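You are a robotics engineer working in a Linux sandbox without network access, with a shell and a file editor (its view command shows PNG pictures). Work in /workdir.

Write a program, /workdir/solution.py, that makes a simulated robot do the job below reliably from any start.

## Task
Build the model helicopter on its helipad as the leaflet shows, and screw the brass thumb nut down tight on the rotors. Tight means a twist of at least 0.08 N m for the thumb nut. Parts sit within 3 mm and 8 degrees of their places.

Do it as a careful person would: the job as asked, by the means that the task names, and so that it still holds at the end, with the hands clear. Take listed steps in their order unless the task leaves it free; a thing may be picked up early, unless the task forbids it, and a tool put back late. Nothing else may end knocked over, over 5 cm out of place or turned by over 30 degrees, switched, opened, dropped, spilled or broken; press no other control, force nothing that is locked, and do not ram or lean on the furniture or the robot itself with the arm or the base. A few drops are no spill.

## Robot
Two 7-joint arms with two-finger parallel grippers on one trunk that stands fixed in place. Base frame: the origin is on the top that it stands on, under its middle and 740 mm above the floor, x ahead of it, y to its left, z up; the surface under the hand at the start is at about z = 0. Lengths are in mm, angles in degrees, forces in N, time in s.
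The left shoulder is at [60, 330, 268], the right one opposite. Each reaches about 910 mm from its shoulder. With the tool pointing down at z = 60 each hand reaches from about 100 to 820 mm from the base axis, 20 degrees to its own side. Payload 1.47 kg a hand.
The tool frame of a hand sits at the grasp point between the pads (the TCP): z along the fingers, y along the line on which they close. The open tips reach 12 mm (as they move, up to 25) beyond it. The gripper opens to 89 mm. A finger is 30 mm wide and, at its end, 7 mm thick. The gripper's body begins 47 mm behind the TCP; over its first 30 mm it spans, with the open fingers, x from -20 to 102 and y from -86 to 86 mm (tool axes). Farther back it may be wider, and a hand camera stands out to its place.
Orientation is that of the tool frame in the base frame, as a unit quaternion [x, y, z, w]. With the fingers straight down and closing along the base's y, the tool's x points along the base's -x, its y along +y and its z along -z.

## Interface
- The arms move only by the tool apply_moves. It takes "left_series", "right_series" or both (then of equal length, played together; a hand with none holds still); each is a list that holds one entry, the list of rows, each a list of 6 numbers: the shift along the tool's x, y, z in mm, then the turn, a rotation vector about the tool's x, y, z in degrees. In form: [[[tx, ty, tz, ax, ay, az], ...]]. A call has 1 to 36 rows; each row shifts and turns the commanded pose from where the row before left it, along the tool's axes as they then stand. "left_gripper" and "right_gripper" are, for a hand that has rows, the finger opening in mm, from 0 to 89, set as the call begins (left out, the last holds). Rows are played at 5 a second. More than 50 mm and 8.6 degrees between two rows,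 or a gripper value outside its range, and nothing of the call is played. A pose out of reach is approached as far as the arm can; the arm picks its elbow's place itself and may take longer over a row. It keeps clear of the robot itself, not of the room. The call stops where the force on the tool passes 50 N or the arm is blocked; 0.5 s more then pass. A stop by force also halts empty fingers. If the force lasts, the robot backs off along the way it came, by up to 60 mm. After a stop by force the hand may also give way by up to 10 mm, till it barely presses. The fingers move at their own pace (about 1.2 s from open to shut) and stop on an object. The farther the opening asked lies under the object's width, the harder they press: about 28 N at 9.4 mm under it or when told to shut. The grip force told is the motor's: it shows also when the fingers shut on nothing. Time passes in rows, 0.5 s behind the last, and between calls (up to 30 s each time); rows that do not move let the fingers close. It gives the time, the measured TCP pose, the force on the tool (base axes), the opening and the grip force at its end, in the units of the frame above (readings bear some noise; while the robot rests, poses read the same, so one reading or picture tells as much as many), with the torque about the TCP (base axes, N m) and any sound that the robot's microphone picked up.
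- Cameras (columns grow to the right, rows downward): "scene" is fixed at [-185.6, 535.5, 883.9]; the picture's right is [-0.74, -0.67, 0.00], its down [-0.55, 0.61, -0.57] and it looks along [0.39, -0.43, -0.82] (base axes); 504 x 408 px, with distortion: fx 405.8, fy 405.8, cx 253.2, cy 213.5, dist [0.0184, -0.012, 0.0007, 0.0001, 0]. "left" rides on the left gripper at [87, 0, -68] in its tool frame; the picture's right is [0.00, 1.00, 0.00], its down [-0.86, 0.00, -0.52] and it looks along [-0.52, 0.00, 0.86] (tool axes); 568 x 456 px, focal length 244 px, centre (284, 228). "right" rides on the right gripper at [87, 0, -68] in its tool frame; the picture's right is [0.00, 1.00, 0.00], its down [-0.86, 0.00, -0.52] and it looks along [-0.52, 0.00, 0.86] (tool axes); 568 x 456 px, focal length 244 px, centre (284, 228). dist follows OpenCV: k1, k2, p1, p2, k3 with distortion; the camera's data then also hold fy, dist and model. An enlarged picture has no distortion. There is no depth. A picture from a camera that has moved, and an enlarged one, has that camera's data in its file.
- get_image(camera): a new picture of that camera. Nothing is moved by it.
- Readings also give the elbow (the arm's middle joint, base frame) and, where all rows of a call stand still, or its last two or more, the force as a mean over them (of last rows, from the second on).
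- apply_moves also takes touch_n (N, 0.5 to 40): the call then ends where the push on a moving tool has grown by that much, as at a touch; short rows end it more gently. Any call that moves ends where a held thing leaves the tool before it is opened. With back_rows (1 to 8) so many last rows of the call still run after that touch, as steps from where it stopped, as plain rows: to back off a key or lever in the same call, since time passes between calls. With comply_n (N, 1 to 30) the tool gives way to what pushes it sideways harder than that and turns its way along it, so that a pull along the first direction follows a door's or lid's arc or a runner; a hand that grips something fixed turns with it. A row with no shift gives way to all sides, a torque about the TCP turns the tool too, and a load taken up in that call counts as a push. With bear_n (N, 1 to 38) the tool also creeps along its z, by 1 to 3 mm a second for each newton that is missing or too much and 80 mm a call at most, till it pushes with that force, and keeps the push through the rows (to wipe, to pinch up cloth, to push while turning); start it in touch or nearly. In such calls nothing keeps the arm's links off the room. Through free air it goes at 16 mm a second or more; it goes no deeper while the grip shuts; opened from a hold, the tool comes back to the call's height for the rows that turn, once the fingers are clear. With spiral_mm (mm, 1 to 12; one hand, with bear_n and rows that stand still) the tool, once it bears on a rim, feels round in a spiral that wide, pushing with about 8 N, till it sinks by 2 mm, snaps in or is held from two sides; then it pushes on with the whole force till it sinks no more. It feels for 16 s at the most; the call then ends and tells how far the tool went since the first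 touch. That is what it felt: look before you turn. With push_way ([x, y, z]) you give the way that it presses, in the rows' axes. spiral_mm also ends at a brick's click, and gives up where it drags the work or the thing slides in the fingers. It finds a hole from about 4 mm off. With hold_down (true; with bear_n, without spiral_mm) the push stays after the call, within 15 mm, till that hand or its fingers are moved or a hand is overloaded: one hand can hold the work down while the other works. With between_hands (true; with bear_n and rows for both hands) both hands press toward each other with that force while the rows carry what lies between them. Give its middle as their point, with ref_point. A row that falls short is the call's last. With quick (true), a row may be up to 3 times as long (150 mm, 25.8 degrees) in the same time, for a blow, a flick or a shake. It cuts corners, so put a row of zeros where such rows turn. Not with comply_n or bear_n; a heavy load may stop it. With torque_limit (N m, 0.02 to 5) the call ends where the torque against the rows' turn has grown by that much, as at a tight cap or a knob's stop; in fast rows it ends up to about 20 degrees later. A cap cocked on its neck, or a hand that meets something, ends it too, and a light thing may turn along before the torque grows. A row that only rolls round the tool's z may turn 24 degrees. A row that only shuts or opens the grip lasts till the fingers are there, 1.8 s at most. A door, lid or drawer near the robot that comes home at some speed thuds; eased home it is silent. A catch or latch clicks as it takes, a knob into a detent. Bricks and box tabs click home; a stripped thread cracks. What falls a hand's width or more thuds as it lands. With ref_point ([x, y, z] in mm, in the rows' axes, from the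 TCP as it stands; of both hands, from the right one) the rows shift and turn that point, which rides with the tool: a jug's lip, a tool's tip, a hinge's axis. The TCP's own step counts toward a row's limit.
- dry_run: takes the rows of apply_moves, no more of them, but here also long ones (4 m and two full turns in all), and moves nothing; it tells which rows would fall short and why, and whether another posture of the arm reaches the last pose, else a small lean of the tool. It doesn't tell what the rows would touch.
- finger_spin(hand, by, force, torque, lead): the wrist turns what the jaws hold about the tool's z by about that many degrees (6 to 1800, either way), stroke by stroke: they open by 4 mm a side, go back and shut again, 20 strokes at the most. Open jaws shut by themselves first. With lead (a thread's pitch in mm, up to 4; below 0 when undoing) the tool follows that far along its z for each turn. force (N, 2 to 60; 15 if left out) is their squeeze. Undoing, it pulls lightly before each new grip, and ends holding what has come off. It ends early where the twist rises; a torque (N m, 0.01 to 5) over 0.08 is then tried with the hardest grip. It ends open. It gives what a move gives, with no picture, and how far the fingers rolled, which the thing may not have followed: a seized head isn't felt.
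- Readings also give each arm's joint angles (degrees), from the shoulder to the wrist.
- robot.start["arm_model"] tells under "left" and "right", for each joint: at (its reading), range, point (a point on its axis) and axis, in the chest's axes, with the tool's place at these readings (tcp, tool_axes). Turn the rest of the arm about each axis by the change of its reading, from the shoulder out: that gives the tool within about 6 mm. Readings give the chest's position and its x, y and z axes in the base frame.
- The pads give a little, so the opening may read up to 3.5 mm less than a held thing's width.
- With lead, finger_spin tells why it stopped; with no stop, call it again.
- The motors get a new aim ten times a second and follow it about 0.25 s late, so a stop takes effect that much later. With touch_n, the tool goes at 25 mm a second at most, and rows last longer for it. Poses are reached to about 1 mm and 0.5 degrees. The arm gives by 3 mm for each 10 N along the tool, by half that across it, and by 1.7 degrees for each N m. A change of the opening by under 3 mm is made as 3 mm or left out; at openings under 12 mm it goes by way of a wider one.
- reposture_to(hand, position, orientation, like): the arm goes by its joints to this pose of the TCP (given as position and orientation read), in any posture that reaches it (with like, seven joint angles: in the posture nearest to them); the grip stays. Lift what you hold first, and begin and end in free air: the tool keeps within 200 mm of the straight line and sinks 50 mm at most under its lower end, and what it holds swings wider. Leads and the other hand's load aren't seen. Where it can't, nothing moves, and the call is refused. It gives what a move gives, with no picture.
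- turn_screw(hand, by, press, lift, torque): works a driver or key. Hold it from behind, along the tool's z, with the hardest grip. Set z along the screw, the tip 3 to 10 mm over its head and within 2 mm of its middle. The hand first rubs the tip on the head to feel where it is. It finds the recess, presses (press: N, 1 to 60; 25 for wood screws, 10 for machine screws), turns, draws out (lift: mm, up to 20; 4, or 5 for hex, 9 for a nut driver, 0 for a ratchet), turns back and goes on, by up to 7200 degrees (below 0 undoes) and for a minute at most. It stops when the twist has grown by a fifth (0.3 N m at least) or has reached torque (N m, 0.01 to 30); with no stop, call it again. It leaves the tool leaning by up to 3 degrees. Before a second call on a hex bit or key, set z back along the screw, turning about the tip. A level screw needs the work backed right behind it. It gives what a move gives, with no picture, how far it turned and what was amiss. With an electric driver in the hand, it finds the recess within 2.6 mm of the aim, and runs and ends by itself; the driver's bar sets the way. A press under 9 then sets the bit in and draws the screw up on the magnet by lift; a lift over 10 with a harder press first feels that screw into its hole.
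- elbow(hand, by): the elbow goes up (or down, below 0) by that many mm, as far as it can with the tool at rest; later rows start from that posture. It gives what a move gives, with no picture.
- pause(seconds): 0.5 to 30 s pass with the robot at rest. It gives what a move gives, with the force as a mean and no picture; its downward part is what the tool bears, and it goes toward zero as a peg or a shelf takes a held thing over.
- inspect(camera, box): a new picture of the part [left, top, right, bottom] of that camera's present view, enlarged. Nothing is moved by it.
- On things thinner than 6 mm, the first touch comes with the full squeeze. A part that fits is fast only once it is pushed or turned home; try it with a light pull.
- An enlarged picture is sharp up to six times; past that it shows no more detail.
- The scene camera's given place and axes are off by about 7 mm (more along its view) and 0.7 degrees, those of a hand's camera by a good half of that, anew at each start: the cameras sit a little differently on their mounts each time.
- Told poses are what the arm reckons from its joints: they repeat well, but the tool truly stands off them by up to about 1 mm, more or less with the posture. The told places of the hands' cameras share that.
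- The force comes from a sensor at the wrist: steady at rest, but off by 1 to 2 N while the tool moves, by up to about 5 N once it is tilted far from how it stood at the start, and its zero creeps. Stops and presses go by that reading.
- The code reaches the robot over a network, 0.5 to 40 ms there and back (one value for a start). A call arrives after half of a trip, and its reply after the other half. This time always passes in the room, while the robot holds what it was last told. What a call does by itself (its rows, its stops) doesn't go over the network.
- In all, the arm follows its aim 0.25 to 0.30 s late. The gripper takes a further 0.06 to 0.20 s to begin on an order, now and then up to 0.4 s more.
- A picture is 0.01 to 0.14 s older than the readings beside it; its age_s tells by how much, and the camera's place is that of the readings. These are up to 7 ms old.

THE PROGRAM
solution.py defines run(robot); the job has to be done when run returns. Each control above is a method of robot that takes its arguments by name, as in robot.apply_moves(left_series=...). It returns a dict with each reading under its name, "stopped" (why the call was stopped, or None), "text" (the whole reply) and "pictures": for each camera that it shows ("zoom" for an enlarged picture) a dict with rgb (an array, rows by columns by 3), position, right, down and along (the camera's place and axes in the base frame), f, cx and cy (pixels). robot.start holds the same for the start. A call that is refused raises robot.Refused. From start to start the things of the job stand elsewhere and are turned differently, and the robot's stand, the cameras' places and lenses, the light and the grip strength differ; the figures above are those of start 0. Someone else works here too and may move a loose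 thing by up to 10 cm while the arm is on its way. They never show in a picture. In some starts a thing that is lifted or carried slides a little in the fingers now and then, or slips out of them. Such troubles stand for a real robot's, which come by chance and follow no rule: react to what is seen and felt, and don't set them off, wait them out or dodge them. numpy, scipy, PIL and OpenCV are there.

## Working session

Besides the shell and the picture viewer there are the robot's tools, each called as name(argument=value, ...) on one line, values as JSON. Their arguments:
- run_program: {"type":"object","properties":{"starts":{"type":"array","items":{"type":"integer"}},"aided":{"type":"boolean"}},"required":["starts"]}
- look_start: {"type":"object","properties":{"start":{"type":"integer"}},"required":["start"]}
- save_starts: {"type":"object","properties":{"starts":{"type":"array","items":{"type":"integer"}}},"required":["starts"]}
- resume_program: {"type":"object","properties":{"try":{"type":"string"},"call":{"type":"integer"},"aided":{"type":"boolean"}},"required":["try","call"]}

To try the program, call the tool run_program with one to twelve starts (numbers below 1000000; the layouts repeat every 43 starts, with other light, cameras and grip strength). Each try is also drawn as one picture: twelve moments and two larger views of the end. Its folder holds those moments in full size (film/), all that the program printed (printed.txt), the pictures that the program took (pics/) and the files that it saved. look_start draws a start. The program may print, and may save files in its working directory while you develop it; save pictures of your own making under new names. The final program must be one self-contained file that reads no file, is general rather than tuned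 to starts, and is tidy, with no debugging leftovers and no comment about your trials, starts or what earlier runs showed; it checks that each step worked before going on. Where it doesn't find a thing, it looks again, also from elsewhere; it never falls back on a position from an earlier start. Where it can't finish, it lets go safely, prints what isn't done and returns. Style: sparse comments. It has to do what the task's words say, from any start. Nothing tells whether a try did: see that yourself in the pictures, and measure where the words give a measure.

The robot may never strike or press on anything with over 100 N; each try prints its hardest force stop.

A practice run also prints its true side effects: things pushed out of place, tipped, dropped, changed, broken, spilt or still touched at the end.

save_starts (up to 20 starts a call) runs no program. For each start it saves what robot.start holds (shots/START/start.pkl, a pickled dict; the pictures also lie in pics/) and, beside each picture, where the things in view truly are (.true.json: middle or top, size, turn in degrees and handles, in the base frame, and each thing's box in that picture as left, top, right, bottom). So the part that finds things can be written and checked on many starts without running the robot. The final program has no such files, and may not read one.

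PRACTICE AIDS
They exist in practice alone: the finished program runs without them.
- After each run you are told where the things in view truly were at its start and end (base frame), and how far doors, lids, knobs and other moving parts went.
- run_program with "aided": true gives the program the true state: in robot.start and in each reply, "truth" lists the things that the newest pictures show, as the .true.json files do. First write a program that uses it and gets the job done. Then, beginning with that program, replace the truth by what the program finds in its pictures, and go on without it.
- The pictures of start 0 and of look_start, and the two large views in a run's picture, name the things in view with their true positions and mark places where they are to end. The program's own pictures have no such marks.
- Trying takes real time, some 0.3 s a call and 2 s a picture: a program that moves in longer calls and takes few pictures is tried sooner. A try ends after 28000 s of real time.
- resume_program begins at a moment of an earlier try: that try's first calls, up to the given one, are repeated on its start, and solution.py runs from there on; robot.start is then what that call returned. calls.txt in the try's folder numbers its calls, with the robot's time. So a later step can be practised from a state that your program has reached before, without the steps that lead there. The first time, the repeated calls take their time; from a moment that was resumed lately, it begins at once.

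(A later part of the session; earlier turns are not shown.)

```bash
cd /workdir; wc -l src/*.py solution.py; cat src/f_find.py
```

```text
   198 src/a_geom.py
   138 src/b_models.py
   150 src/c_vision.py
   215 src/d_arm.py
   150 src/e_room.py
   350 src/f_find.py
   246 src/g_plan.py
   697 src/h_job.py
    19 src/mont.py
  2108 solution.py
  4271 total
from e_room import *

# A colour is a stretch in (log red/green, log blue/green), its width, and a range of log brightness.
COLOURS = {"green": ((-0.56, -0.12), (-0.3, -0.25), 0.08, 2.8, 6), "blue": ((-0.75, 0.45), (-0.3, 0.28), 0.12, 2, 6),
           "slate": ((-0.2, 0.04), (0.06, -0.06), 0.08, 3, 6), "grey": ((-0.2, 0.06), (0.05, -0.03), 0.08, 3.7, 5.4),
           "dark": ((-0.14, -0.03), (0.05, 0), 0.09, 1, 4.4), "white": ((-0.08, 0), (0.08, -0.1), 0.07, 4.6, 6),
           "steel": ((-0.3, 0.12), (0.04, -0.04), 0.09, 3.7, 6), "red": ((0.55, -0.1), (1.4, -0.25), 0.14, 2, 6),
           "orange": ((0.62, -0.6), (0.9, -1.15), 0.12, 3.2, 6), "wood": ((0.12, -0.2), (0.25, -0.5), 0.1, 3.6, 6),
           "yellow": ((0.12, -0.72), (0.25, -1.6), 0.12, 4, 6), "brass": ((-0.12, -0.62), (0.2, -1.6), 0.22, 2.6, 6)}

# Each thing's telling colour, the middle and the radius of that patch.
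PATCHES = {"helipad": ("slate", (0, 0, 18), 110), "gear": ("dark", (0, 0, 10), 28),
           "cabin": ("grey", (0, 0, 28), 45), "boom": ("orange", (-27, 0, 12), 22), "canopy": ("blue", (-3, 0, 14), 16),
           "fin": ("red", (1, 0, 14), 14), "cowl": ("white", (0, 0, 12), 20), "rotor": ("yellow", (96, 0, 9), 8),
           "spacer": ("steel", (0, 0, 8), 7), "nut": ("brass", (0, 0, 9), 11)}
ROUND = ("spacer", "nut")
# Turned over about a line at this height, these parts look the same or nearly so.
TURNOVER = {"cowl": 8, "spacer": 6, "rotor": 9.5, "nut": 8.5}


def likeness(rgb, colour):
    a, b, width, darkest, brightest = COLOURS[colour]
    log = np.log(rgb + np.float32(6))
    chroma, along = log[..., ::2] - log[..., 1:2] - np.float32(a), np.subtract(b, a, dtype=np.float32)
    off = chroma - np.clip(chroma @ along / (along @ along), 0, 1)[..., None] * along
    beyond = log.mean(-1) - np.clip(log.mean(-1), darkest, brightest)
    return np.exp(-0.5 * (off[..., 0] ** 2 + off[..., 1] ** 2) / width ** 2 - 12 * beyond ** 2)


def coloured(view, shape, T, others=()):
    """How well the colours in the view agree with a shape's, or None if it is out of sight."""
    pts, normals, colours = shape.skin
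    facing = np.sum(unit(apply(inv(T), view.eye) - pts) * normals, 1)
    k = np.flatnonzero((facing > 0.1) & view.clear(apply(T, pts), [(shape, T), *others]))
    if len(k) < 8:
        return None
    rgb = sample(view.image, view.project(apply(T, pts[k]))[None])[0]
    return sum(likeness(rgb, c) @ (facing[k] * (colours[k] == c)) for c in set(colours[k])) / facing[k].sum()


@functools.lru_cache(maxsize=None)
class Balance:
    """For directions of a part that may point up: which rest it falls into, and how surely."""

    def __init__(self, kind):
        shape = SHAPES[kind]
        volumes = [ConvexHull(s.points).volume for s in shape.solids]
        self.centre = np.average([s.points.mean(0) for s in shape.solids], 0, volumes)
        planes = ConvexHull(shape.points - self.centre).equations
        turn, z = np.arange(900) * np.pi * (3 - 5 ** 0.5), np.linspace(-0.999, 0.999, 900)
        ups = np.c_[np.sqrt(1 - z ** 2) * np.cos(turn), np.sqrt(1 - z ** 2) * np.sin(turn), z]
        if kind == "rotor":
            ups = np.vstack([ups, [rot(X, roll) @ Z for roll in range(1, 360, 3)]])
        rests = ups
        for _ in range(12):
            rests = -planes[np.argmax(rests @ planes[:, :3].T / planes[:, 3], 1), :3]
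        self.stable = unit(np.unique(rests.round(3), axis=0))
        self.ups, rests = np.vstack([self.stable, ups]), np.vstack([self.stable, rests])
        self.fall, self.tilt = np.degrees(np.arccos(np.clip([np.sum(self.ups * rests, 1), rests[:, 2]], -1, 1)))
        nearest_worse = np.where(self.tilt > self.tilt[:, None] + 20, self.ups @ self.ups.T, -1).max(1)
        self.margin, self.depth = np.degrees(np.arccos(nearest_worse)), -np.min(shape.points @ self.ups.T, 0)


def attitudes(kind, toppled):
    """How a thing may lie, apart from turns about the vertical."""
    if not toppled:
        return [np.eye(3)]
    ways = (0,) if kind in ROUND else (0, 180) if kind == "rotor" else range(0, 360, 45)
    ups, found = [rot(rot(Z, way) @ X, tilt) @ Z for tilt in (25, 50) for way in ways], [Z]
    for up in [*Balance(kind).stable, *ups]:
        if all(angle(up, S[:3, :3] @ other) > 12 for other in found for S in likenesses(kind)):
            found.append(up)
    return [swing(up, Z) for up in found[1:]]


class Scan:
    """Coarse maps of the edges and colours in a view, over which the outline of one kind of thing is slid."""

    def __init__(self, view, kind):
        self.view, self.kind, self.shape = view, kind, SHAPES[kind]
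        self.cell = float(np.clip(self.shape.radius / 25, 1.2, 4))
        size = np.round(view.size * min(1, view.mm_per_pixel(view.on_level(view.size / 2, 8)) / self.cell)).astype(int)
        self.zoom = size / view.size
        image = cv2.resize(view.image, size, interpolation=cv2.INTER_AREA)
        gx, gy = (cv2.Sobel(np.log(image + 20), cv2.CV_32F, *d, scale=1 / 8) for d in ((1, 0), (0, 1)))
        total = np.sum(gx ** 2 + gy ** 2, 2) + 1e-9
        self.edge = np.clip(np.sqrt(total) / 0.2 - 0.15, 0, 1)
        self.colours = sorted(set(self.shape.skin[2]))
        maps = [self.edge * (np.sum((gx * np.cos(a) + gy * np.sin(a)) ** 2, 2) / total) ** 3
                for a in np.arange(8) * np.pi / 8]
        maps = [0.5 * (m + cv2.dilate(m, np.ones((3, 3)))) for m in maps] + [likeness(image, c) for c in self.colours]
        self.patch = likeness(image, PATCHES[kind][0])
        self.reach = int((7 + 0.45 * PATCHES[kind][2]) / self.cell)
        self.windows = np.lib.stride_tricks.sliding_window_view(
            np.pad(np.float32(maps), [(0, 0)] + [(2 * self.reach + 1,) * 2] * 2), (2 * self.reach + 1,) * 2, (1, 2))

    def cells(self, pts):
        return (self.view.project(pts) + 0.5) * self.zoom - 0.5

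    def seeds(self, allowed, known, count):
        """Pixels where the thing's colour gathers, apart from the known things, with the strength of each."""
        pixels = (np.moveaxis(np.indices(self.edge.shape)[::-1], 0, -1) + 0.5) / self.zoom - 0.5
        free = allowed(self.view.on_level(pixels, 8)).astype(np.float32)
        for shape, T in self.view.blockers + list(known):
            for solid in shape.solids:
                pts = apply(T, solid.points)
                if self.view.mm_per_pixel(pts).min() * self.view.f > 10:
                    outline = cv2.convexHull(np.round(self.cells(pts)).astype(np.int32))
                    cv2.fillConvexPoly(free, outline, 0.3 if solid.colour == "slate" else 0)
                    cv2.polylines(free, [outline], True, 0, 3)
        radius = PATCHES[self.kind][2] / self.cell
        patch, edge = (cv2.GaussianBlur(m * free, (0, 0), r * radius) for m, r in ((self.patch, 0.5), (self.edge, 0.7)))
        evidence = patch * np.minimum(edge, 1.5 / radius)
        for _ in range(count):
            y, x = np.unravel_index(evidence.argmax(), evidence.shape)
            if evidence[y, x] > 0.02 / radius:
                yield evidence[y, x], pixels[y, x]
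            cv2.circle(evidence, (int(x), int(y)), int(max(1.3 * radius, 1.5 * self.reach)), 0, -1)

    def slide(self, T):
        """The best score of the outline at a pose when shifted a little across the picture, and that pose."""
        shape, eye = self.shape, apply(inv(T), self.view.eye)
        k, outline = shape.seen_edges(eye, 160)
        u = self.cells(apply(T, shape.at[k]))
        along = self.cells(apply(T, shape.at[k] + shape.tangent[k])) - u
        channel = np.round(np.arctan2(-along[:, 0], along[:, 1]) * 8 / np.pi).astype(int) % 8
        weight = np.linalg.norm(along, axis=1) * np.where(outline | (shape.bright[k] != 0), 1, 0.4)
        pts, normals, colours = (column[::2] for column in shape.skin)
        facing = np.sum(unit(eye - pts) * normals, 1)
        front = facing > 0.1
        u = np.clip(np.round(np.vstack([u, self.cells(apply(T, pts[front]))])).astype(int) + self.reach + 1,
                    0, np.array(self.windows.shape[2:0:-1]) - 1)
        channel = np.r_[channel, 8 + np.searchsorted(self.colours, colours[front])]
        weight = np.r_[weight / weight.sum(), 0.4 * facing[front] / facing[front].sum()].astype(np.float32)
        score = np.tensordot(weight, self.windows[channel, u[:, 1], u[:, 0]], 1)
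        shift = (np.array(np.unravel_index(score.argmax(), score.shape))[::-1] - self.reach) / self.zoom
        middle = apply(T, shape.middle)
        return score.max(), shifted(T, self.view.on_level(self.view.project(middle) + shift, middle[2]) - middle)

    def guesses(self, pixel, ground, toppled, count):
        """The likeliest poses of the thing, lying on a level with its patch near the pixel."""
        shape, found = self.shape, []
        for R in attitudes(self.kind, toppled):
            turns = 1 if self.kind in ROUND and abs(R[2, 2]) > 0.99 else int(1.8 * shape.radius / self.cell) + 4
            lift, patch = ground - (shape.points @ R[2]).min(), R @ PATCHES[self.kind][1]
            for turn in (rot(Z, 360 * i / turns) for i in range(turns)):
                found.append(self.slide(pose(self.view.on_level(pixel, lift + patch[2]) - turn @ patch, turn @ R)))
        best = []
        for _, T in sorted(found, key=lambda pair: -pair[0]):
            if len(best) < count and all(differ(self.kind, T, other) > 25 for other in best):
                best.append(T)
        return best


def likenesses(kind):
    """The turns about a part's upright axis that leave it looking the same."""
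    step = 15 if kind in ROUND else 180 if kind in ("gear", "rotor") else 360
    return [pose(R=rot(Z, yaw)) for yaw in range(0, 360, step)]


def differ(kind, A, B):
    """The angle between two attitudes of a part, as far as it shows."""
    if kind in ROUND:
        return angle(A[:3, 2], B[:3, 2])
    return min(np.linalg.norm(rotvec(inv(A) @ B @ S)) for S in likenesses(kind))


def judged(shape, fit, views, others=(), bonus=0):
    """The fit with its merit: mostly the share of edges met, partly the colours."""
    tints = [t for t in (coloured(view, shape, fit.pose, others) for view in views) if t is not None]
    fit.tint = np.mean(tints) if tints else 0
    fit.merit = fit.support + 0.3 * fit.tint + bonus
    return fit


def ranked(fits):
    return sorted(fits, key=lambda fit: -fit.merit)


def locked(shape, guess, views, off, **options):
    """The best of several fits that start a little to each side, so that lines side by side aren't mixed up."""
    fits = [Fit(shape, shifted(guess, off * way), views, (1.6 * off, off, 2, 1.5), **options)
            for way in (0 * X, X + Y, X - Y, Y - X, -X - Y)]
    return max(fits, key=lambda fit: fit.support)


def kind_of(name):
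    return name.split()[-1]


class Bench(Room):
    """Finds the things on the table and keeps track of them."""

    def __init__(self, robot):
        super().__init__(robot)
        self.panoramas, self.leads, self.merits, self.play = [], {}, {}, 3
        self.last = {}  #DEV

    def ground(self, pts, inset=0):
        """The height of the table, the board or the helipad under some points."""
        height = np.zeros(np.shape(pts)[:-1])
        for name, count in ("board", 3), ("helipad", 1):
            if name in self.things:
                shape, T = self.things[name]
                local = apply(inv(T), pts)
                for solid in shape.solids[:count]:
                    low, high = solid.points.min(0), solid.points.max(0)
                    within = np.all(((local > low + inset) & (local < high - inset))[..., :2], -1)
                    height = np.where(within, pts[..., 2] + (high[2] - local[..., 2]) / T[2, 2], height)
        return height

    def clearance(self, shape, T, inset=0):
        pts = apply(T, shape.probes)
        return np.min(pts[:, 2] - self.ground(pts, inset))

    def on_table(self, pts, rear=False):
        x, y, (near, far) = pts[..., 0], pts[..., 1], (-72, 120) if rear else (0, self.back)
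        return (x > near) & (x < far) & (y < self.wall - 4) & (y > self.things["board"][1][1, 3] - 590)

    def resting(self, kind, fit, views, known):
        """The fit made anew with the thing lying on the ground, and flat on it if the views allow that."""
        shape, T, loose = SHAPES[kind], fit.pose, 0.02 if len(views) == 1 or self.play > 1 else 1.0
        middle = apply(T, shape.middle)
        ray = middle - min(views, key=lambda view: -view.clear(apply(T, shape.probes)).sum()).eye
        up = T[:3, :3] @ (Z if T[2, 2] > 0.85 else max(Balance(kind).stable, key=lambda up: up @ T[2, :3]))
        flat = pose(middle - swing(up, Z) @ middle, swing(up, Z)) @ T
        options, fits = [(T, (3, 3, 0.3 + loose, 5, 5, 5), 0)], []
        if up[2] > 0.85:
            options.append((flat, (3, 3, 0.05, 0.05, 0.05, 5), 0.05))
        for guess, spread, bonus in options:
            guess = shifted(guess, -ray / ray[2] * np.clip(self.clearance(shape, guess, 2), -14, 14))
            refit = Fit(shape, guess, views, (3, 2, 1.5, 1.2), spread, others=known, play=self.play + 0.3)
            astray = np.clip(abs(self.clearance(shape, refit.pose, 2)) - 1 - self.play, 0, 3.5)
            fits.append(judged(shape, refit, views, known, bonus - 0.04 * astray))
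        sunk = max(0, -self.clearance(shape, T, 2) - 1 - self.play)
        return ranked(fits + [judged(shape, fit, views, known, -0.15 - 0.05 * sunk)])[0]

    def spot(self, name, views, allowed, toppled, seeds=3, guesses=()):
        """Fits of a thing at the likely places in some views, the best first."""
        kind, shape, things = kind_of(name), SHAPES[kind_of(name)], self.standing(name, "board")
        known, guesses = things + self.plinths + [TRUNK], list(guesses)
        scans = [Scan(view, kind) for view in views]
        places = [(*seed, scan) for scan in scans for seed in scan.seeds(allowed, known, seeds)]
        for strength, pixel, scan in places:
            if strength > 0.1 * max(place[0] for place in places):
                ground = 8 if kind == "helipad" else float(self.ground(scan.view.on_level(pixel, 12)))
                guesses += scan.guesses(pixel, ground, False, 2)
                guesses += scan.guesses(pixel, ground, True, 6) if toppled else []

        def fitted(poses, reaches):
            return [judged(shape, Fit(shape, T, views, reaches, (10, 10, 4, 8, 8, 10), others=known, play=self.play),
                           views, known) for T in poses]

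        fits = ranked(fitted(guesses, (8, 5, 3, 2, 1.5, 1.2)))[:6]
        if kind == "helipad":
            return fits
        if kind in ("rotor", "boom"):
            lengthwise = [fit.pose @ pose(X * by) for fit in fits[:2] for by in (-9, 9)]
            fits = ranked(fits + fitted(lengthwise, (5, 3, 2, 1.2)))[:6]
        if kind in TURNOVER:
            fits += fitted([fit.pose @ pose((0, 0, 2 * TURNOVER[kind]), rot(X, 180)) for fit in fits[:3]], (3, 2, 1.2))
            fits = [fit for fit in fits if kind in ("rotor", "nut") or fit.pose[2, 2] > -0.2]
        fits = [self.resting(kind, fit, views, known) for fit in fits]
        for fit in fits:
            shown = max(view.clear(apply(fit.pose, shape.skin[0]), known).mean() for view in views)
            fit.merit -= max(0, 0.5 - shown) + 0.3 * (gap(shape, fit.pose, things, 0) < -5 - self.play)
        return ranked(fits)

    def find_parts(self, names, seeds=3):
        """Finds loose parts in the panoramas: first those that plainly stand upright, then the rest."""
        for name in names:
            self.things.pop(name, None)
        for toppled, needed in (False, 0.88), (True, 0.6):
            for name in sorted(names, key=lambda name: -SHAPES[kind_of(name)].radius):
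                if name not in self.things:
                    fits = self.spot(name, self.panoramas, self.on_table, toppled, seeds + toppled)
                    self.leads[name] = [fit.pose for fit in fits if fit.merit > 0.55]
                    self.last[name] = fits  #DEV
                    if fits and fits[0].merit > needed:
                        self.things[name], self.merits[name] = (SHAPES[kind_of(name)], fits[0].pose), fits[0].merit

    def measure(self, name, views, guess):
        """Fits of a part near a guess in close views, the best first."""
        shape = SHAPES[kind_of(name)]
        middle = apply(guess, shape.middle)

        def near(pts):
            return np.linalg.norm((pts - middle)[..., :2], axis=-1) < shape.radius + 25

        fits = self.spot(name, views, near, False, 1, [guess])
        if fits and fits[0].merit > 0.95 and fits[0].pose[2, 2] > 0.9999:
            return fits
        return self.spot(name, views, near, True, 2, [guess])

    def perched(self, name, views):
        """Fits of a part that may lie on top of other things, at the places where two views both show its colour."""
        kind, guesses = kind_of(name), []
        scans = [Scan(view, kind) for view in views]
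        alike = [(shape, T) for shape, T in self.standing(name) if PATCHES[kind][0] in shape.skin[2]]
        for seeds in itertools.product(*(list(scan.seeds(self.on_table, alike, 3)) for scan in scans)):
            a, b = (unit(view.rays(pixel)) for view, (_, pixel) in zip(views, seeds))
            between = views[1].eye - views[0].eye
            height = views[0].eye[2] + a[2] * np.linalg.lstsq(np.c_[a, -b], between, rcond=None)[0][0]
            if abs(between @ unit(np.cross(a, b))) < 0.6 * PATCHES[kind][2] + 3 and 0 < height < 180:
                for scan, (_, pixel) in zip(scans, seeds):
                    guesses += scan.guesses(pixel, height - 14, False, 2) + scan.guesses(pixel, height - 14, True, 6)
        return self.spot(name, views, self.on_table, True, 2, guesses)

    def find_room(self):
        """Finds the board, the walls and the leaflet in the panoramas."""
        seen = {}
        for view, colour in itertools.product(self.panoramas, ("green", "blue")):
            mask = np.uint8(likeness(view.image[::4, ::4], colour) > 0.1)
            mask = cv2.morphologyEx(mask, cv2.MORPH_OPEN, np.ones((5, 5)))
            _, labels, stats, _ = cv2.connectedComponentsWithStats(mask)
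            for label in np.flatnonzero(stats[1:, cv2.CC_STAT_AREA] > 900) + 1:
                pts = view.on_level(np.argwhere(labels == label)[:, ::-1] * 4, 8 if colour == "green" else 0)
                if colour == "blue" and np.median(pts[:, 1]) > 450 or colour == "green" and pts[:, 1].max() > -400:
                    seen.setdefault(colour, []).append(pts)
        if "green" not in seen:
            raise Trouble("the board isn't in sight")
        middle, _, yaw = cv2.minAreaRect(np.float32(np.vstack(seen["green"])[:, :2]))
        guess = pose((*middle, 0), rot(Z, (yaw + 45) % 90 - 45))
        flat = (20, 20, 0.01, 0.01, 0.01, 5)
        board = locked(SHAPES["board"], guess, self.panoramas, 6, spread=flat, play=self.play).pose
        self.things["board"], self.back = (SHAPES["board"], board), board[0, 3] + 380
        self.wall = np.percentile(np.vstack(seen["blue"])[:, 1], 0.3) - 5 if "blue" in seen else board[1, 3] + 580
        fits = [Fit(SHAPES["leaflet"], board @ pose((175, y, 0), rot(Z, yaw)), self.panoramas, (25, 15, 8, 4, 2), flat,
                    play=self.play) for y in range(-75, 76, 25) for yaw in (-5, 0, 5)]
        self.things["leaflet"] = SHAPES["leaflet"], max(fits, key=lambda fit: fit.support).pose
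        return max(f.support for f in fits)  #DEV

    def calibrate(self, arm, views):
        """Works out how the arm's camera truly sits from views of the helipad."""
        shape, T = self.things["helipad"]
        singles = [locked(shape, Fit(shape, T, [view], (14, 9, 6), (10, 10, 3, 2, 2, 2)).pose, [view], 2.5,
                          spread=(10, 10, 6, 2, 2, 2)) for view in views]
        matches = [fit.edges[0] for fit in singles if fit.support > 0.5]
        views = [edges.view for edges in matches]
        if len(views) < 3:
            raise Trouble(f"the {arm.side} camera shows too little of the helipad")
        free = Fit(shape, T, views, (30, 10, 4, 2), calibrate=True, matches=matches)
        del self.things["helipad"]
        lying, spread = shifted(free.pose, -Z * (self.clearance(shape, free.pose, 2) + 0.6)), (20, 20, 0.5, 20, 20, 20)
        rough = Fit(shape, lying, views, (10, 4, 2), spread, calibrate=True, matches=matches)
        final = Fit(shape, rough.pose, views, (1.5, 1.2, 1), spread, calibrate=True)
        arm.mount = arm.mount @ free.mount @ rough.mount @ final.mount
        say("calibrated", len(views), free.pose[2, 3].round(1), final.pose[2, 3].round(1), free.mount[:3, 3], arm.mount[:3, 3])  #DEV
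        self.things["helipad"] = shape, final.pose
        return final  #DEV
```

```bash
cd /workdir; cat src/h_job.py
```

```text
from g_plan import *

RIGID = ("helipad", "gear", "cabin", "canopy", "cowl")
# Where the left camera aims for a panorama (x, y, yaw and lean); the right one mirrors it.
SURVEYS, BEHIND = ((320, 170, 0, 15), (270, 280, 50, 15), (330, 90, -45, 15)), (0, 220, 45, -10)
CALIBRATION = (((180,), (0,)), ((45, 90), (30,)), ((270, 315), (30,)), ((135, 225), (-15,)))
# Shifts along and across the hand that are tried when a part doesn't start on its pins.
PROBES = ((0, 0), (0, 0), (1.5, 0), (-1.5, 0), (0, 1.3), (0, -1.3), (3, 0), (-3, 0))
# Shifts and turns that are tried when it catches on its way down.
NUDGES = ((0, 0, 0), (0, 0, 0), (0.9, 0, 0), (-0.9, 0, 0), (0, 0.8, 0), (0, -0.8, 0), (0, 0, 3), (0, 0, -3))
# These parts sit close by a wall of the cabin, and come down this far from their seats till they are past its top.
STANDOFF = {"boom": -4, "canopy": 4}
# These parts' seats overhang, so that a firm push would tip what they sit on.
OVERHANGING = ("canopy", "fin")
ROTORS = ("rotor", "second rotor")
TWIST, PITCH, NUT_HOME = 0.12, 1.0, 98


def on_helipad(name):
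    return np.zeros(3) if name == "helipad" else on_helipad(STEPS[name][0]) + STEPS[name][1]


@functools.lru_cache(maxsize=None)
def assembly(names):
    return joined([(SHAPES[name], on_helipad(name)) for name in names])


def hand_axes(T):
    """Level axes along and across the jaws, and the upright."""
    y = unit(T[:3, 1] * (1, 1, 0))
    return np.c_[np.cross(y, Z), y, Z]


def turned(T, pivot, R):
    return pose(pivot - R @ pivot, R) @ T


class Job(Planner):
    """Builds the helicopter step by step."""

    def __init__(self, robot):
        super().__init__(robot)
        self.built, self.doubtful, self.shifted, self.surveys, self.anchor = ["helipad"], set(), set(), 0, None
        self.handled, self.troubled, self.tight = "gear", False, False

    def points(self, name):
        shape, T = self.things[name]
        return apply(T, shape.points)

    def put(self, name, T):
        self.things[name] = SHAPES[kind_of(name)], T

    def overlook(self, x, y, yaw, lean):
        """A panorama from each arm that can get there."""
        views = []
        for arm in self.arms:
            side = np.sign(arm.base[1])
            for T in (sighting(np.array([x, side * y, 0]), 470, side * yaw * share, lean) for share in (1, 0.5, 0)):
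                q = self.posture(arm, T)
                if q is not None and self.hand_gap(T, 89, None) > 15:
                    with contextlib.suppress(NoWay):
                        self.go(arm, T, q)
                        arm.grip(89)
                        views.append(arm.panorama())
                        break
        return views

    def survey(self):
        """Takes panoramas of the table, from other places each time."""
        self.surveys += 1
        self.panoramas = self.overlook(*SURVEYS[(self.surveys - 1) % len(SURVEYS)])

    def search(self):
        """Finds the loose parts in the panoramas."""
        loose = [name for name in STEPS if name not in self.built]
        self.find_parts(loose, min(2 + self.surveys, 8))
        self.doubtful = {name for name in loose if self.merits.get(name, 0) < 0.95 or kind_of(name) == "rotor"}

    def find_helipad(self):
        aboard = {name: self.things.pop(name) for name in self.built[1:]}
        fits = self.spot("helipad", self.panoramas, self.on_table, False)
        self.things.update(aboard)
        if not fits or fits[0].merit < 0.4:
            raise Trouble("the helipad isn't in sight")
        self.move_helipad(fits[0].pose)
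        self.anchor = fits[0].pose

    def move_helipad(self, T):
        for name in self.built[1:]:
            self.put(name, T @ inv(self.things["helipad"][1]) @ self.things[name][1])
        self.put("helipad", T)

    def prepare(self, _):
        """Finds everything and works out how the cameras sit."""
        # Till the leaflet has been seen, a stand-in keeps the hands off the far side.
        self.things.setdefault("leaflet", (SHAPES["leaflet"], pose((435, 0, 0))))
        self.survey()
        self.find_room()
        self.find_helipad()
        for arm in self.arms[::-1]:
            views = []
            for yaws, leans in CALIBRATION:
                with contextlib.suppress(Trouble):
                    views.append(self.observe(self.points("helipad"), "helipad", (), [arm], leans, yaws))
            while len(views) < len(CALIBRATION):
                views.append(self.observe(self.points("helipad"), "helipad", views, [arm]))
            self.calibrate(arm, views)
        for view in self.panoramas:
            view.camera = view.told @ min(self.arms, key=lambda arm: abs(arm.base[1] - view.eye[1])).mount
        self.play, self.anchor = 0.5, self.things["helipad"][1]
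        self.find_room()
        self.search()
        say({k: round(float(v), 2) for k, v in self.merits.items()}, self.anchor[:3, 3], self.anchor[2, :3] * 57.3)  #DEV
        return True

    def close_views(self, pts, name):
        views = [self.observe(pts, name)]
        with contextlib.suppress(Trouble):
            views.append(self.observe(pts, name, views))
        return views

    def examine(self, name, guess):
        """The fits of a part near a guess, from close by."""
        self.things.pop(name, None)
        views = self.close_views(apply(guess, SHAPES[kind_of(name)].points), name)
        fits = self.measure(name, views, guess)
        note(self, "examine %.2f" % (fits[0].merit if fits else 0), name, (fits or [None])[0], views)  #DEV
        return fits

    def on_model(self, name):
        """Fits of a part that may have fallen on the model."""
        views = self.close_views(np.vstack([self.points(part) for part in self.built]), "helipad")
        fits = self.perched(name, views) if len(views) == 2 else []
        note(self, "perched %.2f" % (fits[0].merit if fits else 0), name, (fits or [None])[0], views)  #DEV
        return fits

    def behind(self, name):
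        """Fits of a part that may have rolled back between the arms."""
        return self.spot(name, self.overlook(*BEHIND), functools.partial(self.on_table, rear=True), True, 4)

    def likely_places(self, name):
        """Where a part was last known to be, then where new looks all round suggest it."""
        if name in self.things:
            yield self.things[name][1]
        for _ in SURVEYS:
            self.survey()
            self.search()
            note(self, "survey", name, (self.last[name] or [None])[0], self.panoramas)  #DEV
            leads = [self.things[name][1]] if name in self.things else []
            for T in self.leads[name]:
                if all(np.linalg.norm((T - other)[:3, 3]) > 40 for other in leads):
                    leads.append(T)
            yield from leads[:3]
            for look in self.on_model, self.behind:
                with contextlib.suppress(Trouble):
                    yield from [fit.pose for fit in look(name)[:1] if fit.merit > 0.55]

    def locate(self, name):
        """Makes sure of where a part lies."""
        if name in self.things and name not in self.doubtful and self.things[name][1][2, 2] > 0.9999:
            return
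        fits = []
        for guess in self.likely_places(name):
            with contextlib.suppress(Trouble):
                fits = ranked(fits + self.examine(name, guess))
            if fits and fits[0].merit > 0.9:
                break
        if not fits or fits[0].merit < 0.7:
            raise Trouble(f"the {name} is nowhere to be seen")
        self.put(name, fits[0].pose)
        self.doubtful.discard(name)

    def follow(self, name, arm):
        """Corrects a part's place by a look from where the hand is."""
        shape, T = self.things[name]
        view, others = arm.look(self.points(name)), self.standing(name, "board")
        lying = 4, 4, 0.02, 0.02, 0.02, 5
        fit = ranked(judged(shape, Fit(shape, T, [view], reaches, lying, others=others), [view], others)
                     for reaches in ((6, 4, 2.5, 1.5, 1), (3, 2, 1.5, 1)))[0]
        note(self, "follow", name, fit, [view], T)  #DEV
        if fit.seen > 10:
            if fit.merit < 0.6:
                raise Trouble(f"the {name} isn't where it was")
            self.put(name, fit.pose @ pose(R=rot(Z, -rotvec(inv(T) @ fit.pose)[2] * (name in ROUND))))

    def guarded(self, arm, T, step=10):
        """Moves to a pose, ready to stop at a touch; returns what the arm falls short by."""
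        stopped = arm.move(T, step, touch_n=5)
        error = T[:3, 3] - arm.tool[:3, 3]
        if stopped or np.linalg.norm(error) > 3.5:
            raise Trouble(f"the {arm.side} hand was held up: {stopped or 'out of reach'}")
        return error

    @contextlib.contextmanager
    def attempting(self, arm, T):
        """Makes the planner shy of a pose at which something goes wrong."""
        try:
            yield
        except Trouble:
            self.setbacks.append((arm, T))
            raise

    def approach(self, arm, T, top):
        """Travels to the top pose in a posture from which the arm can go on down to T."""
        low = self.posture(arm, T)
        q = self.posture(arm, top) if low is None else self.posture(arm, top, low)
        try:
            if q is None:
                raise NoWay(f"the {arm.side} arm has no posture for that")
            self.go(arm, top, q)
            if arm.falls_short([shifted(T, (top - T)[:3, 3] / 2), T]):
                raise NoWay(f"the {arm.side} arm can't get down there")
        except NoWay:
            self.setbacks += [(arm, T)] * 3
            raise

    def pick(self, plan):
        name, arm, hold, shape = plan.name, plan.arm, plan.hold, self.things[plan.name][0]
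        self.handled = name
        on_part = inv(self.things[name][1]) @ hold.pick
        self.approach(arm, hold.pick, self.hover(hold.pick, -hold.pick[:3, 2], 50))
        arm.grip(plan.opening)
        in_hand = apply(inv(on_part), shape.probes)
        between = in_hand[np.all(np.abs(in_hand[:, :2]) < (22, plan.opening / 2 + 14), 1)]
        with self.attempting(arm, hold.pick):
            self.follow(name, arm)
            for back in (50, np.clip(fingertip(plan.opening) - between[:, 2].min() + 5, 10, 30)):
                self.guarded(arm, self.things[name][1] @ on_part @ pose(-back * Z))
            self.follow(name, arm)
            T = self.things[name][1] @ on_part
            arm.move(shifted(T, self.guarded(arm, T @ pose(-6 * Z))), 3, touch_n=3)
            off = apply(inv(T), arm.tool[:3, 3])
            if abs(off[2]) > 3:
                raise Trouble(f"the fingers don't get round the {name}")
            arm.grip(max(0, hold.grip.width - 14))
            say("grip", name, off.round(1), arm.width, hold.grip.width)  #DEV
            if not -min(5.5, 0.7 * hold.grip.width) < arm.width - hold.grip.width < 3:
                raise Trouble(f"the {name} isn't in the fingers as meant")
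        arm.load, arm.span = (shape, pose(-off * (1, 0, 1)) @ inv(hold.tool)), arm.width
        del self.things[name]
        view = self.held_view(arm)
        fit = self.held_fit(arm, view, arm.tool @ arm.load[1], (2, 0.7, 0.25, 1, 0.7, 4), (4, 3, 2, 1.2, 0.8))
        note(self, "gripped", name, fit, [fit.edges[0].view], arm.tool @ arm.load[1], arm)  #DEV
        arm.load = shape, inv(arm.tool) @ fit.pose
        self.rise(name, arm)

    def rise(self, name, arm):
        """Lifts a part straight up till it is clear of everything."""
        heights = [self.hover(arm.aim, Z, 5, arm.load)]
        heights += [shifted(heights[0], Z * more) for more in range(10, 130, 10)]
        T = next((T for T in heights if gap(arm.load[0], T @ arm.load[1], self.standing(), 8) >= 8), heights[0])
        if arm.move(T, 15) or not arm.holding:
            raise Trouble(f"the {name} didn't come up with the hand")

    def held_view(self, arm):
        pts = apply(arm.load[1], arm.load[0].probes)
        return arm.look(apply(arm.tool, pts[np.linalg.norm(pts - 20 * Z, axis=1) < 55]), 12)

    def held_fit(self, arm, view, guess, spread, reaches):
        shape, grasp = arm.load[0], apply(inv(arm.load[1]), 20 * Z)
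        others = self.standing("board")
        fit = Fit(shape, guess, [view], reaches, spread, hand_axes(arm.tool), others, pivot=grasp)
        fit = judged(shape, fit, [view], others)
        if shape in (SHAPES[kind] for kind in ROUND):
            fit.pose = fit.pose @ pose(R=rot(Z, -rotvec(inv(guess) @ fit.pose)[2]))
        return fit

    def check_hold(self, name, arm):
        """Looks how the part sits in the fingers, in which it may have slid."""
        if not arm.holding:
            raise Trouble(f"the {name} has slipped out")
        view, T, axes = self.held_view(arm), arm.tool @ arm.load[1], hand_axes(arm.tool)
        fit = same = self.held_fit(arm, view, T, (1, 0.5, 0.1, 0.3, 0.3, 1), (1.5, 1, 0.8))
        for along, down, turn in ((0, 0, 0), (0, 4, 0), (0, 9, 0), (4, 2, 0), (-4, 2, 0), (0, 2, 12), (0, 2, -12)):
            guess = shifted(turned(T, apply(arm.tool, 20 * Z), rot(axes[:, 1], turn)), axes @ (along, 0, -down))
            other = self.held_fit(arm, view, guess, (4, 0.7, 4, 1, 8, 2), (4, 3, 2, 1.2, 0.8, 0.8))
            if other.support > max(fit.support, same.support + 0.07):
                fit = other
        note(self, "held" if fit is same else "SLID %.2f" % same.support, name, fit, [view], T, arm)  #DEV
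        if fit.support < 0.5:
            raise Trouble(f"the {name} isn't seen in the fingers as it should be")
        arm.load = arm.load[0], inv(arm.tool) @ fit.pose

    def model_view(self, name, arm):
        ring = self.seat(name)[:3, 3] + np.array([X, -X, Y, -Y]) * 100
        view = arm.look(np.vstack([ring + Z * STEPS[name][2], ring * (1, 1, 0) + 26 * Z]), 0)
        if arm.load:
            view.blockers.append((arm.load[0], arm.tool @ arm.load[1]))
        return view

    def fit_helipad(self, name, views):
        """Corrects the model's place, as the last of the views has it."""
        def bettered(guesses, spread):
            other = max((Fit(shape, guess, views[-1:], (5, 3, 2, 1.5, 1, 0.8), spread, **options) for guess in guesses),
                        key=lambda other: other.support)
            if other.support <= sum(fit.supports[-1:]) + max(0.03, 12 / (other.seen + 1)):
                return fit
            say("rocked" if spread[3] > 1 else "pushed", "%.2f" % (other.support - sum(fit.supports[-1:])), apply(other.pose, pivot) - apply(fit.pose, pivot), rotvec(other.pose @ inv(fit.pose)).round(1))  #DEV
            self.anchor = other.pose
            del views[:-1]
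            return other

        rigid = tuple(part for part in self.built if part in RIGID)
        shape, T, pivot = assembly(rigid), self.things["helipad"][1], on_helipad(name) * (1, 1, 0)
        level = turned(T, apply(T, pivot), swing(T[:3, 2], self.anchor[:3, 2]))
        level = shifted(level, Z * (apply(self.anchor, pivot) - apply(T, pivot))[2])
        options = dict(others=self.standing("board", *rigid), pivot=pivot)
< truncated lines 308-376 >
...ding:
                    raise Trouble(f"the {name} has slipped out")
                if stopped or np.linalg.norm(error) > 3.5:
                    arm.move(goal(depth + 8, standoff), 5)
                elif self.lower(name, arm, shifted(goal(), probe + error / 2)):
                    self.put(name, self.seat(name))
                    arm.release(10)
                    return
            raise Trouble(f"the {name} doesn't go on")

    def withdraw(self, arm):
        """Draws the open hand back along its fingers, then up."""
        arm.move(arm.aim @ pose(-35 * Z), 8)
        arm.move(self.hover(arm.aim, Z, 35), 20)

    def put_down(self, name, arm):
        """Sets the held part on a free place of the board."""
        self.memory, self.spots = {}, list(self.free_spots(name))
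        _, place = self.setting_down(name, arm, inv(arm.load[1]), arm.width)
        if place is None:
            raise Trouble(f"no place to set the {name} down")
        T = place @ inv(arm.load[1])
        self.approach(arm, T, self.hover(T, Z, 30, arm.load))
        with self.attempting(arm, T):
            self.guarded(arm, shifted(T, Z * 25))
        arm.move(shifted(T, -Z * 5), 3, touch_n=3)
        arm.move(shifted(arm.aim, Z * 0.7))
        self.let_go(name, arm)

    def let_go(self, name, arm):
        """Opens the fingers little by little, so that a leaning part eases down."""
        self.put(name, arm.tool @ arm.load[1])
        self.doubtful.add(name)
        arm.release(5)
        arm.move(arm.aim @ pose(-10 * Z), 2.5)
        arm.release(8)
        self.withdraw(arm)

    def seat_views(self, name):
        return self.close_views(apply(self.seat(name), SHAPES[kind_of(name)].points), name)

    def sits(self, name, views):
        """Whether the views show the part down on its seat; its place is noted also where it has stuck higher up."""
        def fitted(height, yaw):
            fit = Fit(shape, seat @ pose(Z * height, rot(Z, yaw)), views, (3, 2, 1.2, 0.8),
                      (0.3, 0.3, 0.5, 0.7, 0.7, 4), others=others, pivot=np.zeros(3))
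            fit.off = inv(seat) @ fit.pose
            return judged(shape, fit, views, others, 0.06 * (fit.off[2, 3] < 2.5))

        self.fit_helipad(name, views)
        shape, seat, others = SHAPES[kind_of(name)], self.seat(name), self.standing(name, "board")
        yaws = range(-88, 92, 4) if kind_of(name) == "rotor" else (0,)
        yaw = max(yaws, key=lambda yaw: fitted(0, yaw).merit)
        heights = (0,) if name in self.built else np.arange(0, STEPS[name][2] + 1, 4.5)
        fit = ranked(fitted(height, yaw) for height in heights)[0]
        note(self, "sits %.2f" % fit.merit, name, fit, views, seat)  #DEV
        if fit.merit < 0.87:
            return False
        down = np.linalg.norm(fit.off[:3, 3]) < 2.5 and angle(fit.off[:3, 2], Z) < 5
        yaw = rotvec(fit.off)[2] * (name not in ROUND)
        self.put(name, seat @ pose(R=rot(Z, yaw)) if down else fit.pose)
        return down and abs(yaw) < (15 if kind_of(name) == "rotor" else 5)

    def best_plan(self, name):
        """The plan that leads to the seat or, if that is awkward, to a better place to take the part from."""
        direct = self.plan(name, True)
        if direct.cost < (150 if name in self.shifted else 75):
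            return direct
        aside, lying = self.plan(name, False), self.things[name][1]
        self.put(name, pose(self.spots[0]))
        afterwards = self.plan(name, True)
        self.put(name, lying)
        return aside if aside.cost + max(40, afterwards.cost + 10) < direct.cost else direct

    def choose(self, name):
        """The plan for a part, or first for a loose one that is in its way."""
        plan = self.best_plan(name)
        loose = [other for other in STEPS if other in self.things and other not in (name, *self.built)]
        for room, other in sorted((gap(*self.things[name], [self.things[other]], 45), other) for other in loose):
            if plan.cost > 100 and room < 45:
                thing = self.things.pop(other)
                eased = self.best_plan(name)
                self.things[other] = thing
                say("crowded by", other, round(room), plan.cost, eased.cost)  #DEV
                if eased.cost + 40 <= plan.cost:
                    self.locate(other)
                    clearing = self.plan(other, False)
                    if clearing.cost < plan.cost:
                        return clearing
        if np.isinf(plan.cost):
            del self.things[name]
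            raise Trouble(f"no way to take hold of the {name}")
        return plan

    def add(self, name):
        """Has one go at a part; tells whether it is on."""
        if name == "fin" and "boom" in self.doubtful:
            self.confirm("boom")
        if name in self.doubtful:
            near = name not in self.things or np.linalg.norm((self.things[name][1] - self.seat(name))[:2, 3]) < 90
            if near and self.sits(name, self.seat_views(name)):
                return True
        self.locate(name)
        off = inv(self.seat(name)) @ self.things[name][1]
        if name == "nut" and np.linalg.norm(off[:3, 3]) < 12 and angle(off[:3, 2], Z) < 15:  # the thread has it already
            self.put(name, self.seat(name))
            return True
        plan = self.choose(name)
        say("==", plan.name, desc(self, plan.name, plan, plan.for_seat), self.arms[0].readings["clock"])  #DEV
        self.pick(plan)
        if not plan.for_seat:
            self.put_down(plan.name, plan.arm)
            self.shifted.add(plan.name)
            return False
        self.mount(name, plan.arm, plan.goal)
        self.doubtful.add(name)
        self.withdraw(plan.arm)
        return self.sits(name, [self.model_view(name, plan.arm)])

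    def install(self, name):
        self.persist(self.add, name, 20)
        self.built.append(name)

    def confirm(self, name):
        """Makes sure that a part is still on, and puts it back unless the rotors are in the way."""
        if not self.sits(name, self.seat_views(name)):
            if name != "fin" and ROTORS[0] in self.built:
                self.put(name, self.seat(name))
                raise Trouble(f"the {name} isn't seen on its seat")
            self.built.remove(name)
            self.doubtful.add(name)
            self.install(name)
        self.doubtful.discard(name)
        return True

    def come_down(self, name, poses, opening, *without):
        """Brings an open hand down round a part of the model, to one of some poses on the helipad."""
        arm, T = self.reach([self.things["helipad"][1] @ T for T in poses], opening, (name, *without))
        on_pad = inv(self.things["helipad"][1]) @ T
        self.approach(arm, T, shifted(T, Z * 70))
        arm.grip(opening)
        self.fit_helipad(name, [self.model_view(name, arm)])
        with self.attempting(arm, T):
            T = self.things["helipad"][1] @ on_pad
            self.guarded(arm, shifted(T, self.guarded(arm, shifted(T, Z * 40))), 4)
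        return arm

    def pinch(self, name, spots, width, opening, *without):
        """Lines parts up with the helipad by closing the jaws to their width, with the tips at one of some spots."""
        poses = [pose(on_helipad(name) + spot + Z * fingertip(width), rot(Z, yaw) @ DOWN)
                 for spot in spots for yaw in (0, 180)]
        arm = self.come_down(name, poses, opening, *without)
        arm.grip(width + 1.2)
        arm.release(10)
        self.withdraw(arm)

    def align_tail(self, name):
        """Takes up the boom's play on its pins; tells whether the tail is straight."""
        self.confirm(name)
        aside = (inv(self.things["helipad"][1]) @ self.things[name][1])[1, 3]
        say("tail %.1f" % aside)  #DEV
        if abs(aside) < 1.4:
            return True
        self.pinch(name, [(3, -0.9 * np.sign(aside), 2)], 14, 32)
        return False

    def skew(self, views):
        """How far, in degrees, the rotors stand turned from the fuselage at the most."""
        for name in ROTORS:
            self.sits(name, views)
        say("skew", [round(rotvec(inv(self.seat(name)) @ self.things[name][1])[2], 1) for name in ROTORS])  #DEV
        return max(abs(rotvec(inv(self.seat(name)) @ self.things[name][1])[2]) for name in ROTORS)

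    def align_rotors(self, name):
        """Turns the rotors along the fuselage; tells whether they are."""
        skew = self.skew(self.seat_views(name))
        if skew < 2.5:
            return True
        self.pinch(ROTORS[0], [(-60, 0, 1), (60, 0, 1)], 12.8, min(80, 26 + 2.7 * skew), ROTORS[1])
        return False

    def over_nut(self):
        top = (inv(self.things["helipad"][1]) @ self.things["nut"][1])[:3, 3] + Z * (4.5 + fingertip(26))
        return self.come_down("nut", [pose(top, rot(Z, yaw) @ DOWN) for yaw in range(0, 360, 30)], 40)

    def spin(self, arm, by):
        """Turns the nut and keeps track of its height; returns why the turning ended early, or None."""
        torque = TWIST if by > 0 else 4 * TWIST
        reply = arm.call("finger_spin", hand=arm.side, by=by, lead=np.sign(by) * PITCH, torque=torque)
        arm.aim = arm.tool
        say({k: v for k, v in reply.items() if k[:4] not in ("left", "righ", "text", "ches", "trut", "pict")}, (inv(self.seat("nut")) @ arm.tool)[:3, 3].round(1))  #DEV
        sunk = np.sign(by) * abs(reply["fingers rolled"]) / 360 * PITCH
        self.put("nut", self.things["nut"][1] @ pose(-Z * min(sunk, self.nut_gap())))
        return reply["stopped"]

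    def nut_gap(self):
        return (inv(self.things["cabin"][1]) @ self.things["nut"][1])[2, 3] - NUT_HOME

    def fasten(self, name):
        """Runs the nut down the mast; tells whether it is tight, on rotors that are straight."""
        if name in self.doubtful:
            self.measure_nut(self.seat_views(name))
        arm, stopped = self.over_nut(), None
        for _ in range(5):
            stopped = self.spin(arm, 720)
            if stopped:
                break
            T = self.things[name][1]
            upright = swing(arm.tool[:3, 2], -T[:3, 2]) @ arm.tool[:3, :3]
            self.guarded(arm, pose(apply(T, Z * (4.5 + fingertip(26))), upright), 3)
        self.withdraw(arm)
        views = self.seat_views(ROTORS[1])
        skew = self.skew(views)
        self.measure_nut(views)
        if stopped and "torque asked" not in stopped:
            raise Trouble(f"the nut was held up: {stopped}")
        if stopped and (self.nut_gap() > 2 or skew > 6):
            arm = self.over_nut()
            self.spin(arm, -120)
            self.withdraw(arm)
            self.persist(self.align_rotors, ROTORS[1], 4)
            return False
        return bool(stopped)

    def measure_nut(self, views):
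        self.fit_helipad("nut", views)
        shape, seat, others = SHAPES["nut"], self.seat("nut"), self.standing("nut", "board")
        fits = [Fit(shape, seat @ pose(-Z * sunk), views, (2.5, 1.5, 1, 0.8), (0.5, 0.5, 2, 0.5, 0.5, 0.1),
                    others=others) for sunk in (0, 3.2, 6.4)]
        fit = ranked(judged(shape, fit, views, others) for fit in fits)[0]
        note(self, "nut %.2f" % fit.merit, "nut", fit, views, seat)  #DEV
        if fit.merit < 0.7:
            raise Trouble("the nut isn't seen on the mast")
        self.put("nut", seat @ pose(Z * (inv(seat) @ fit.pose)[2, 3]))
        self.doubtful.discard("nut")

    def recover(self):
        """Brings the hands back to free air, empty."""
        name = self.handled
        self.doubtful.add(name)
        self.arms[0].call("pause", seconds=0.5)
        for arm in self.arms:
            arm.aim = arm.tool
            if arm.holding:
                self.rise(name, arm)
                self.put_down(name, arm)
            elif arm.load:
                below = (arm.tool @ arm.load[1])[:3, 3]
                self.put(name, pose((*below[:2], self.ground(below)), (arm.tool @ arm.load[1])[:3, :3]))
                arm.load = None
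            if self.hover(arm.aim, Z, 0)[2, 3] > arm.aim[2, 3] + 5 or self.hand_gap(arm.tool, arm.width, None) < 10:
                arm.release(8)
                self.withdraw(arm)
        if "helipad" in self.doubtful and self.play < 1:
            self.survey()
            self.find_helipad()
            self.search()
            self.doubtful.add(name)

    def persist(self, step, name, goes):
        """Repeats a step till it has worked."""
        self.setbacks, surveys = [], self.surveys
        for _ in range(goes):
            if self.surveys > surveys + 14:
                break
            try:
                if self.troubled:
                    self.recover()
                    self.doubtful.add(name)
                self.troubled = False
                if step(name):
                    self.doubtful.discard(name)
                    return
            except (Trouble, ValueError, LookupError, ArithmeticError) as trouble:  # a poor picture can derail a fit
                print(f"{str(trouble).split(';')[0]}; trying again")
                if not isinstance(trouble, Trouble): import traceback; say("!! CRASH", traceback.format_exc())  #DEV
                say("!!", trouble)  #DEV
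                self.troubled = True
        raise Trouble(f"the {name} could not be got right")

    def leave(self):
        """Sets down what is still held and takes the arms out of the way."""
        with contextlib.suppress(Trouble):
            self.recover()
        for arm in self.arms:
            with contextlib.suppress(Trouble):
                if arm.holding:
                    arm.move(shifted(arm.tool, -Z * arm.tool[2, 3]), 5, touch_n=3)
                    self.let_go(self.handled, arm)
                self.retire(arm)

    def build(self):
        if restore(self): return self.go_on()  #DEV
        self.persist(self.prepare, "helipad", 4)
        checkpoint(self); self.go_on()  #DEV
    def go_on(self):  #DEV
        for name in STEPS:
            if name in self.built: continue  #DEV
            self.install(name)
            if name == "cabin":
                self.floor = 62
            if name == "fin":
                self.persist(self.confirm, "canopy", 3)
            checkpoint(self)  #DEV
        with contextlib.suppress(Trouble):  # fasten looks at the rotors again
            self.persist(self.align_rotors, ROTORS[1], 5)
        self.persist(self.fasten, "nut", 6)
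        self.tight = True
        self.persist(self.align_tail, "fin", 5)
        self.persist(self.confirm, "canopy", 3)


def run(robot):
    job = Job(robot)
    try:
        job.build()
        print("The helicopter is built and its nut is tight.")
    except Trouble as trouble:
        missing = ", ".join(name for name in STEPS if name not in job.built) or "none"
        print(f"Not finished: {trouble}. Parts not on: {missing}. The nut is {'tight' if job.tight else 'not tight'}.")
    job.leave()
    report(job)  #DEV
```

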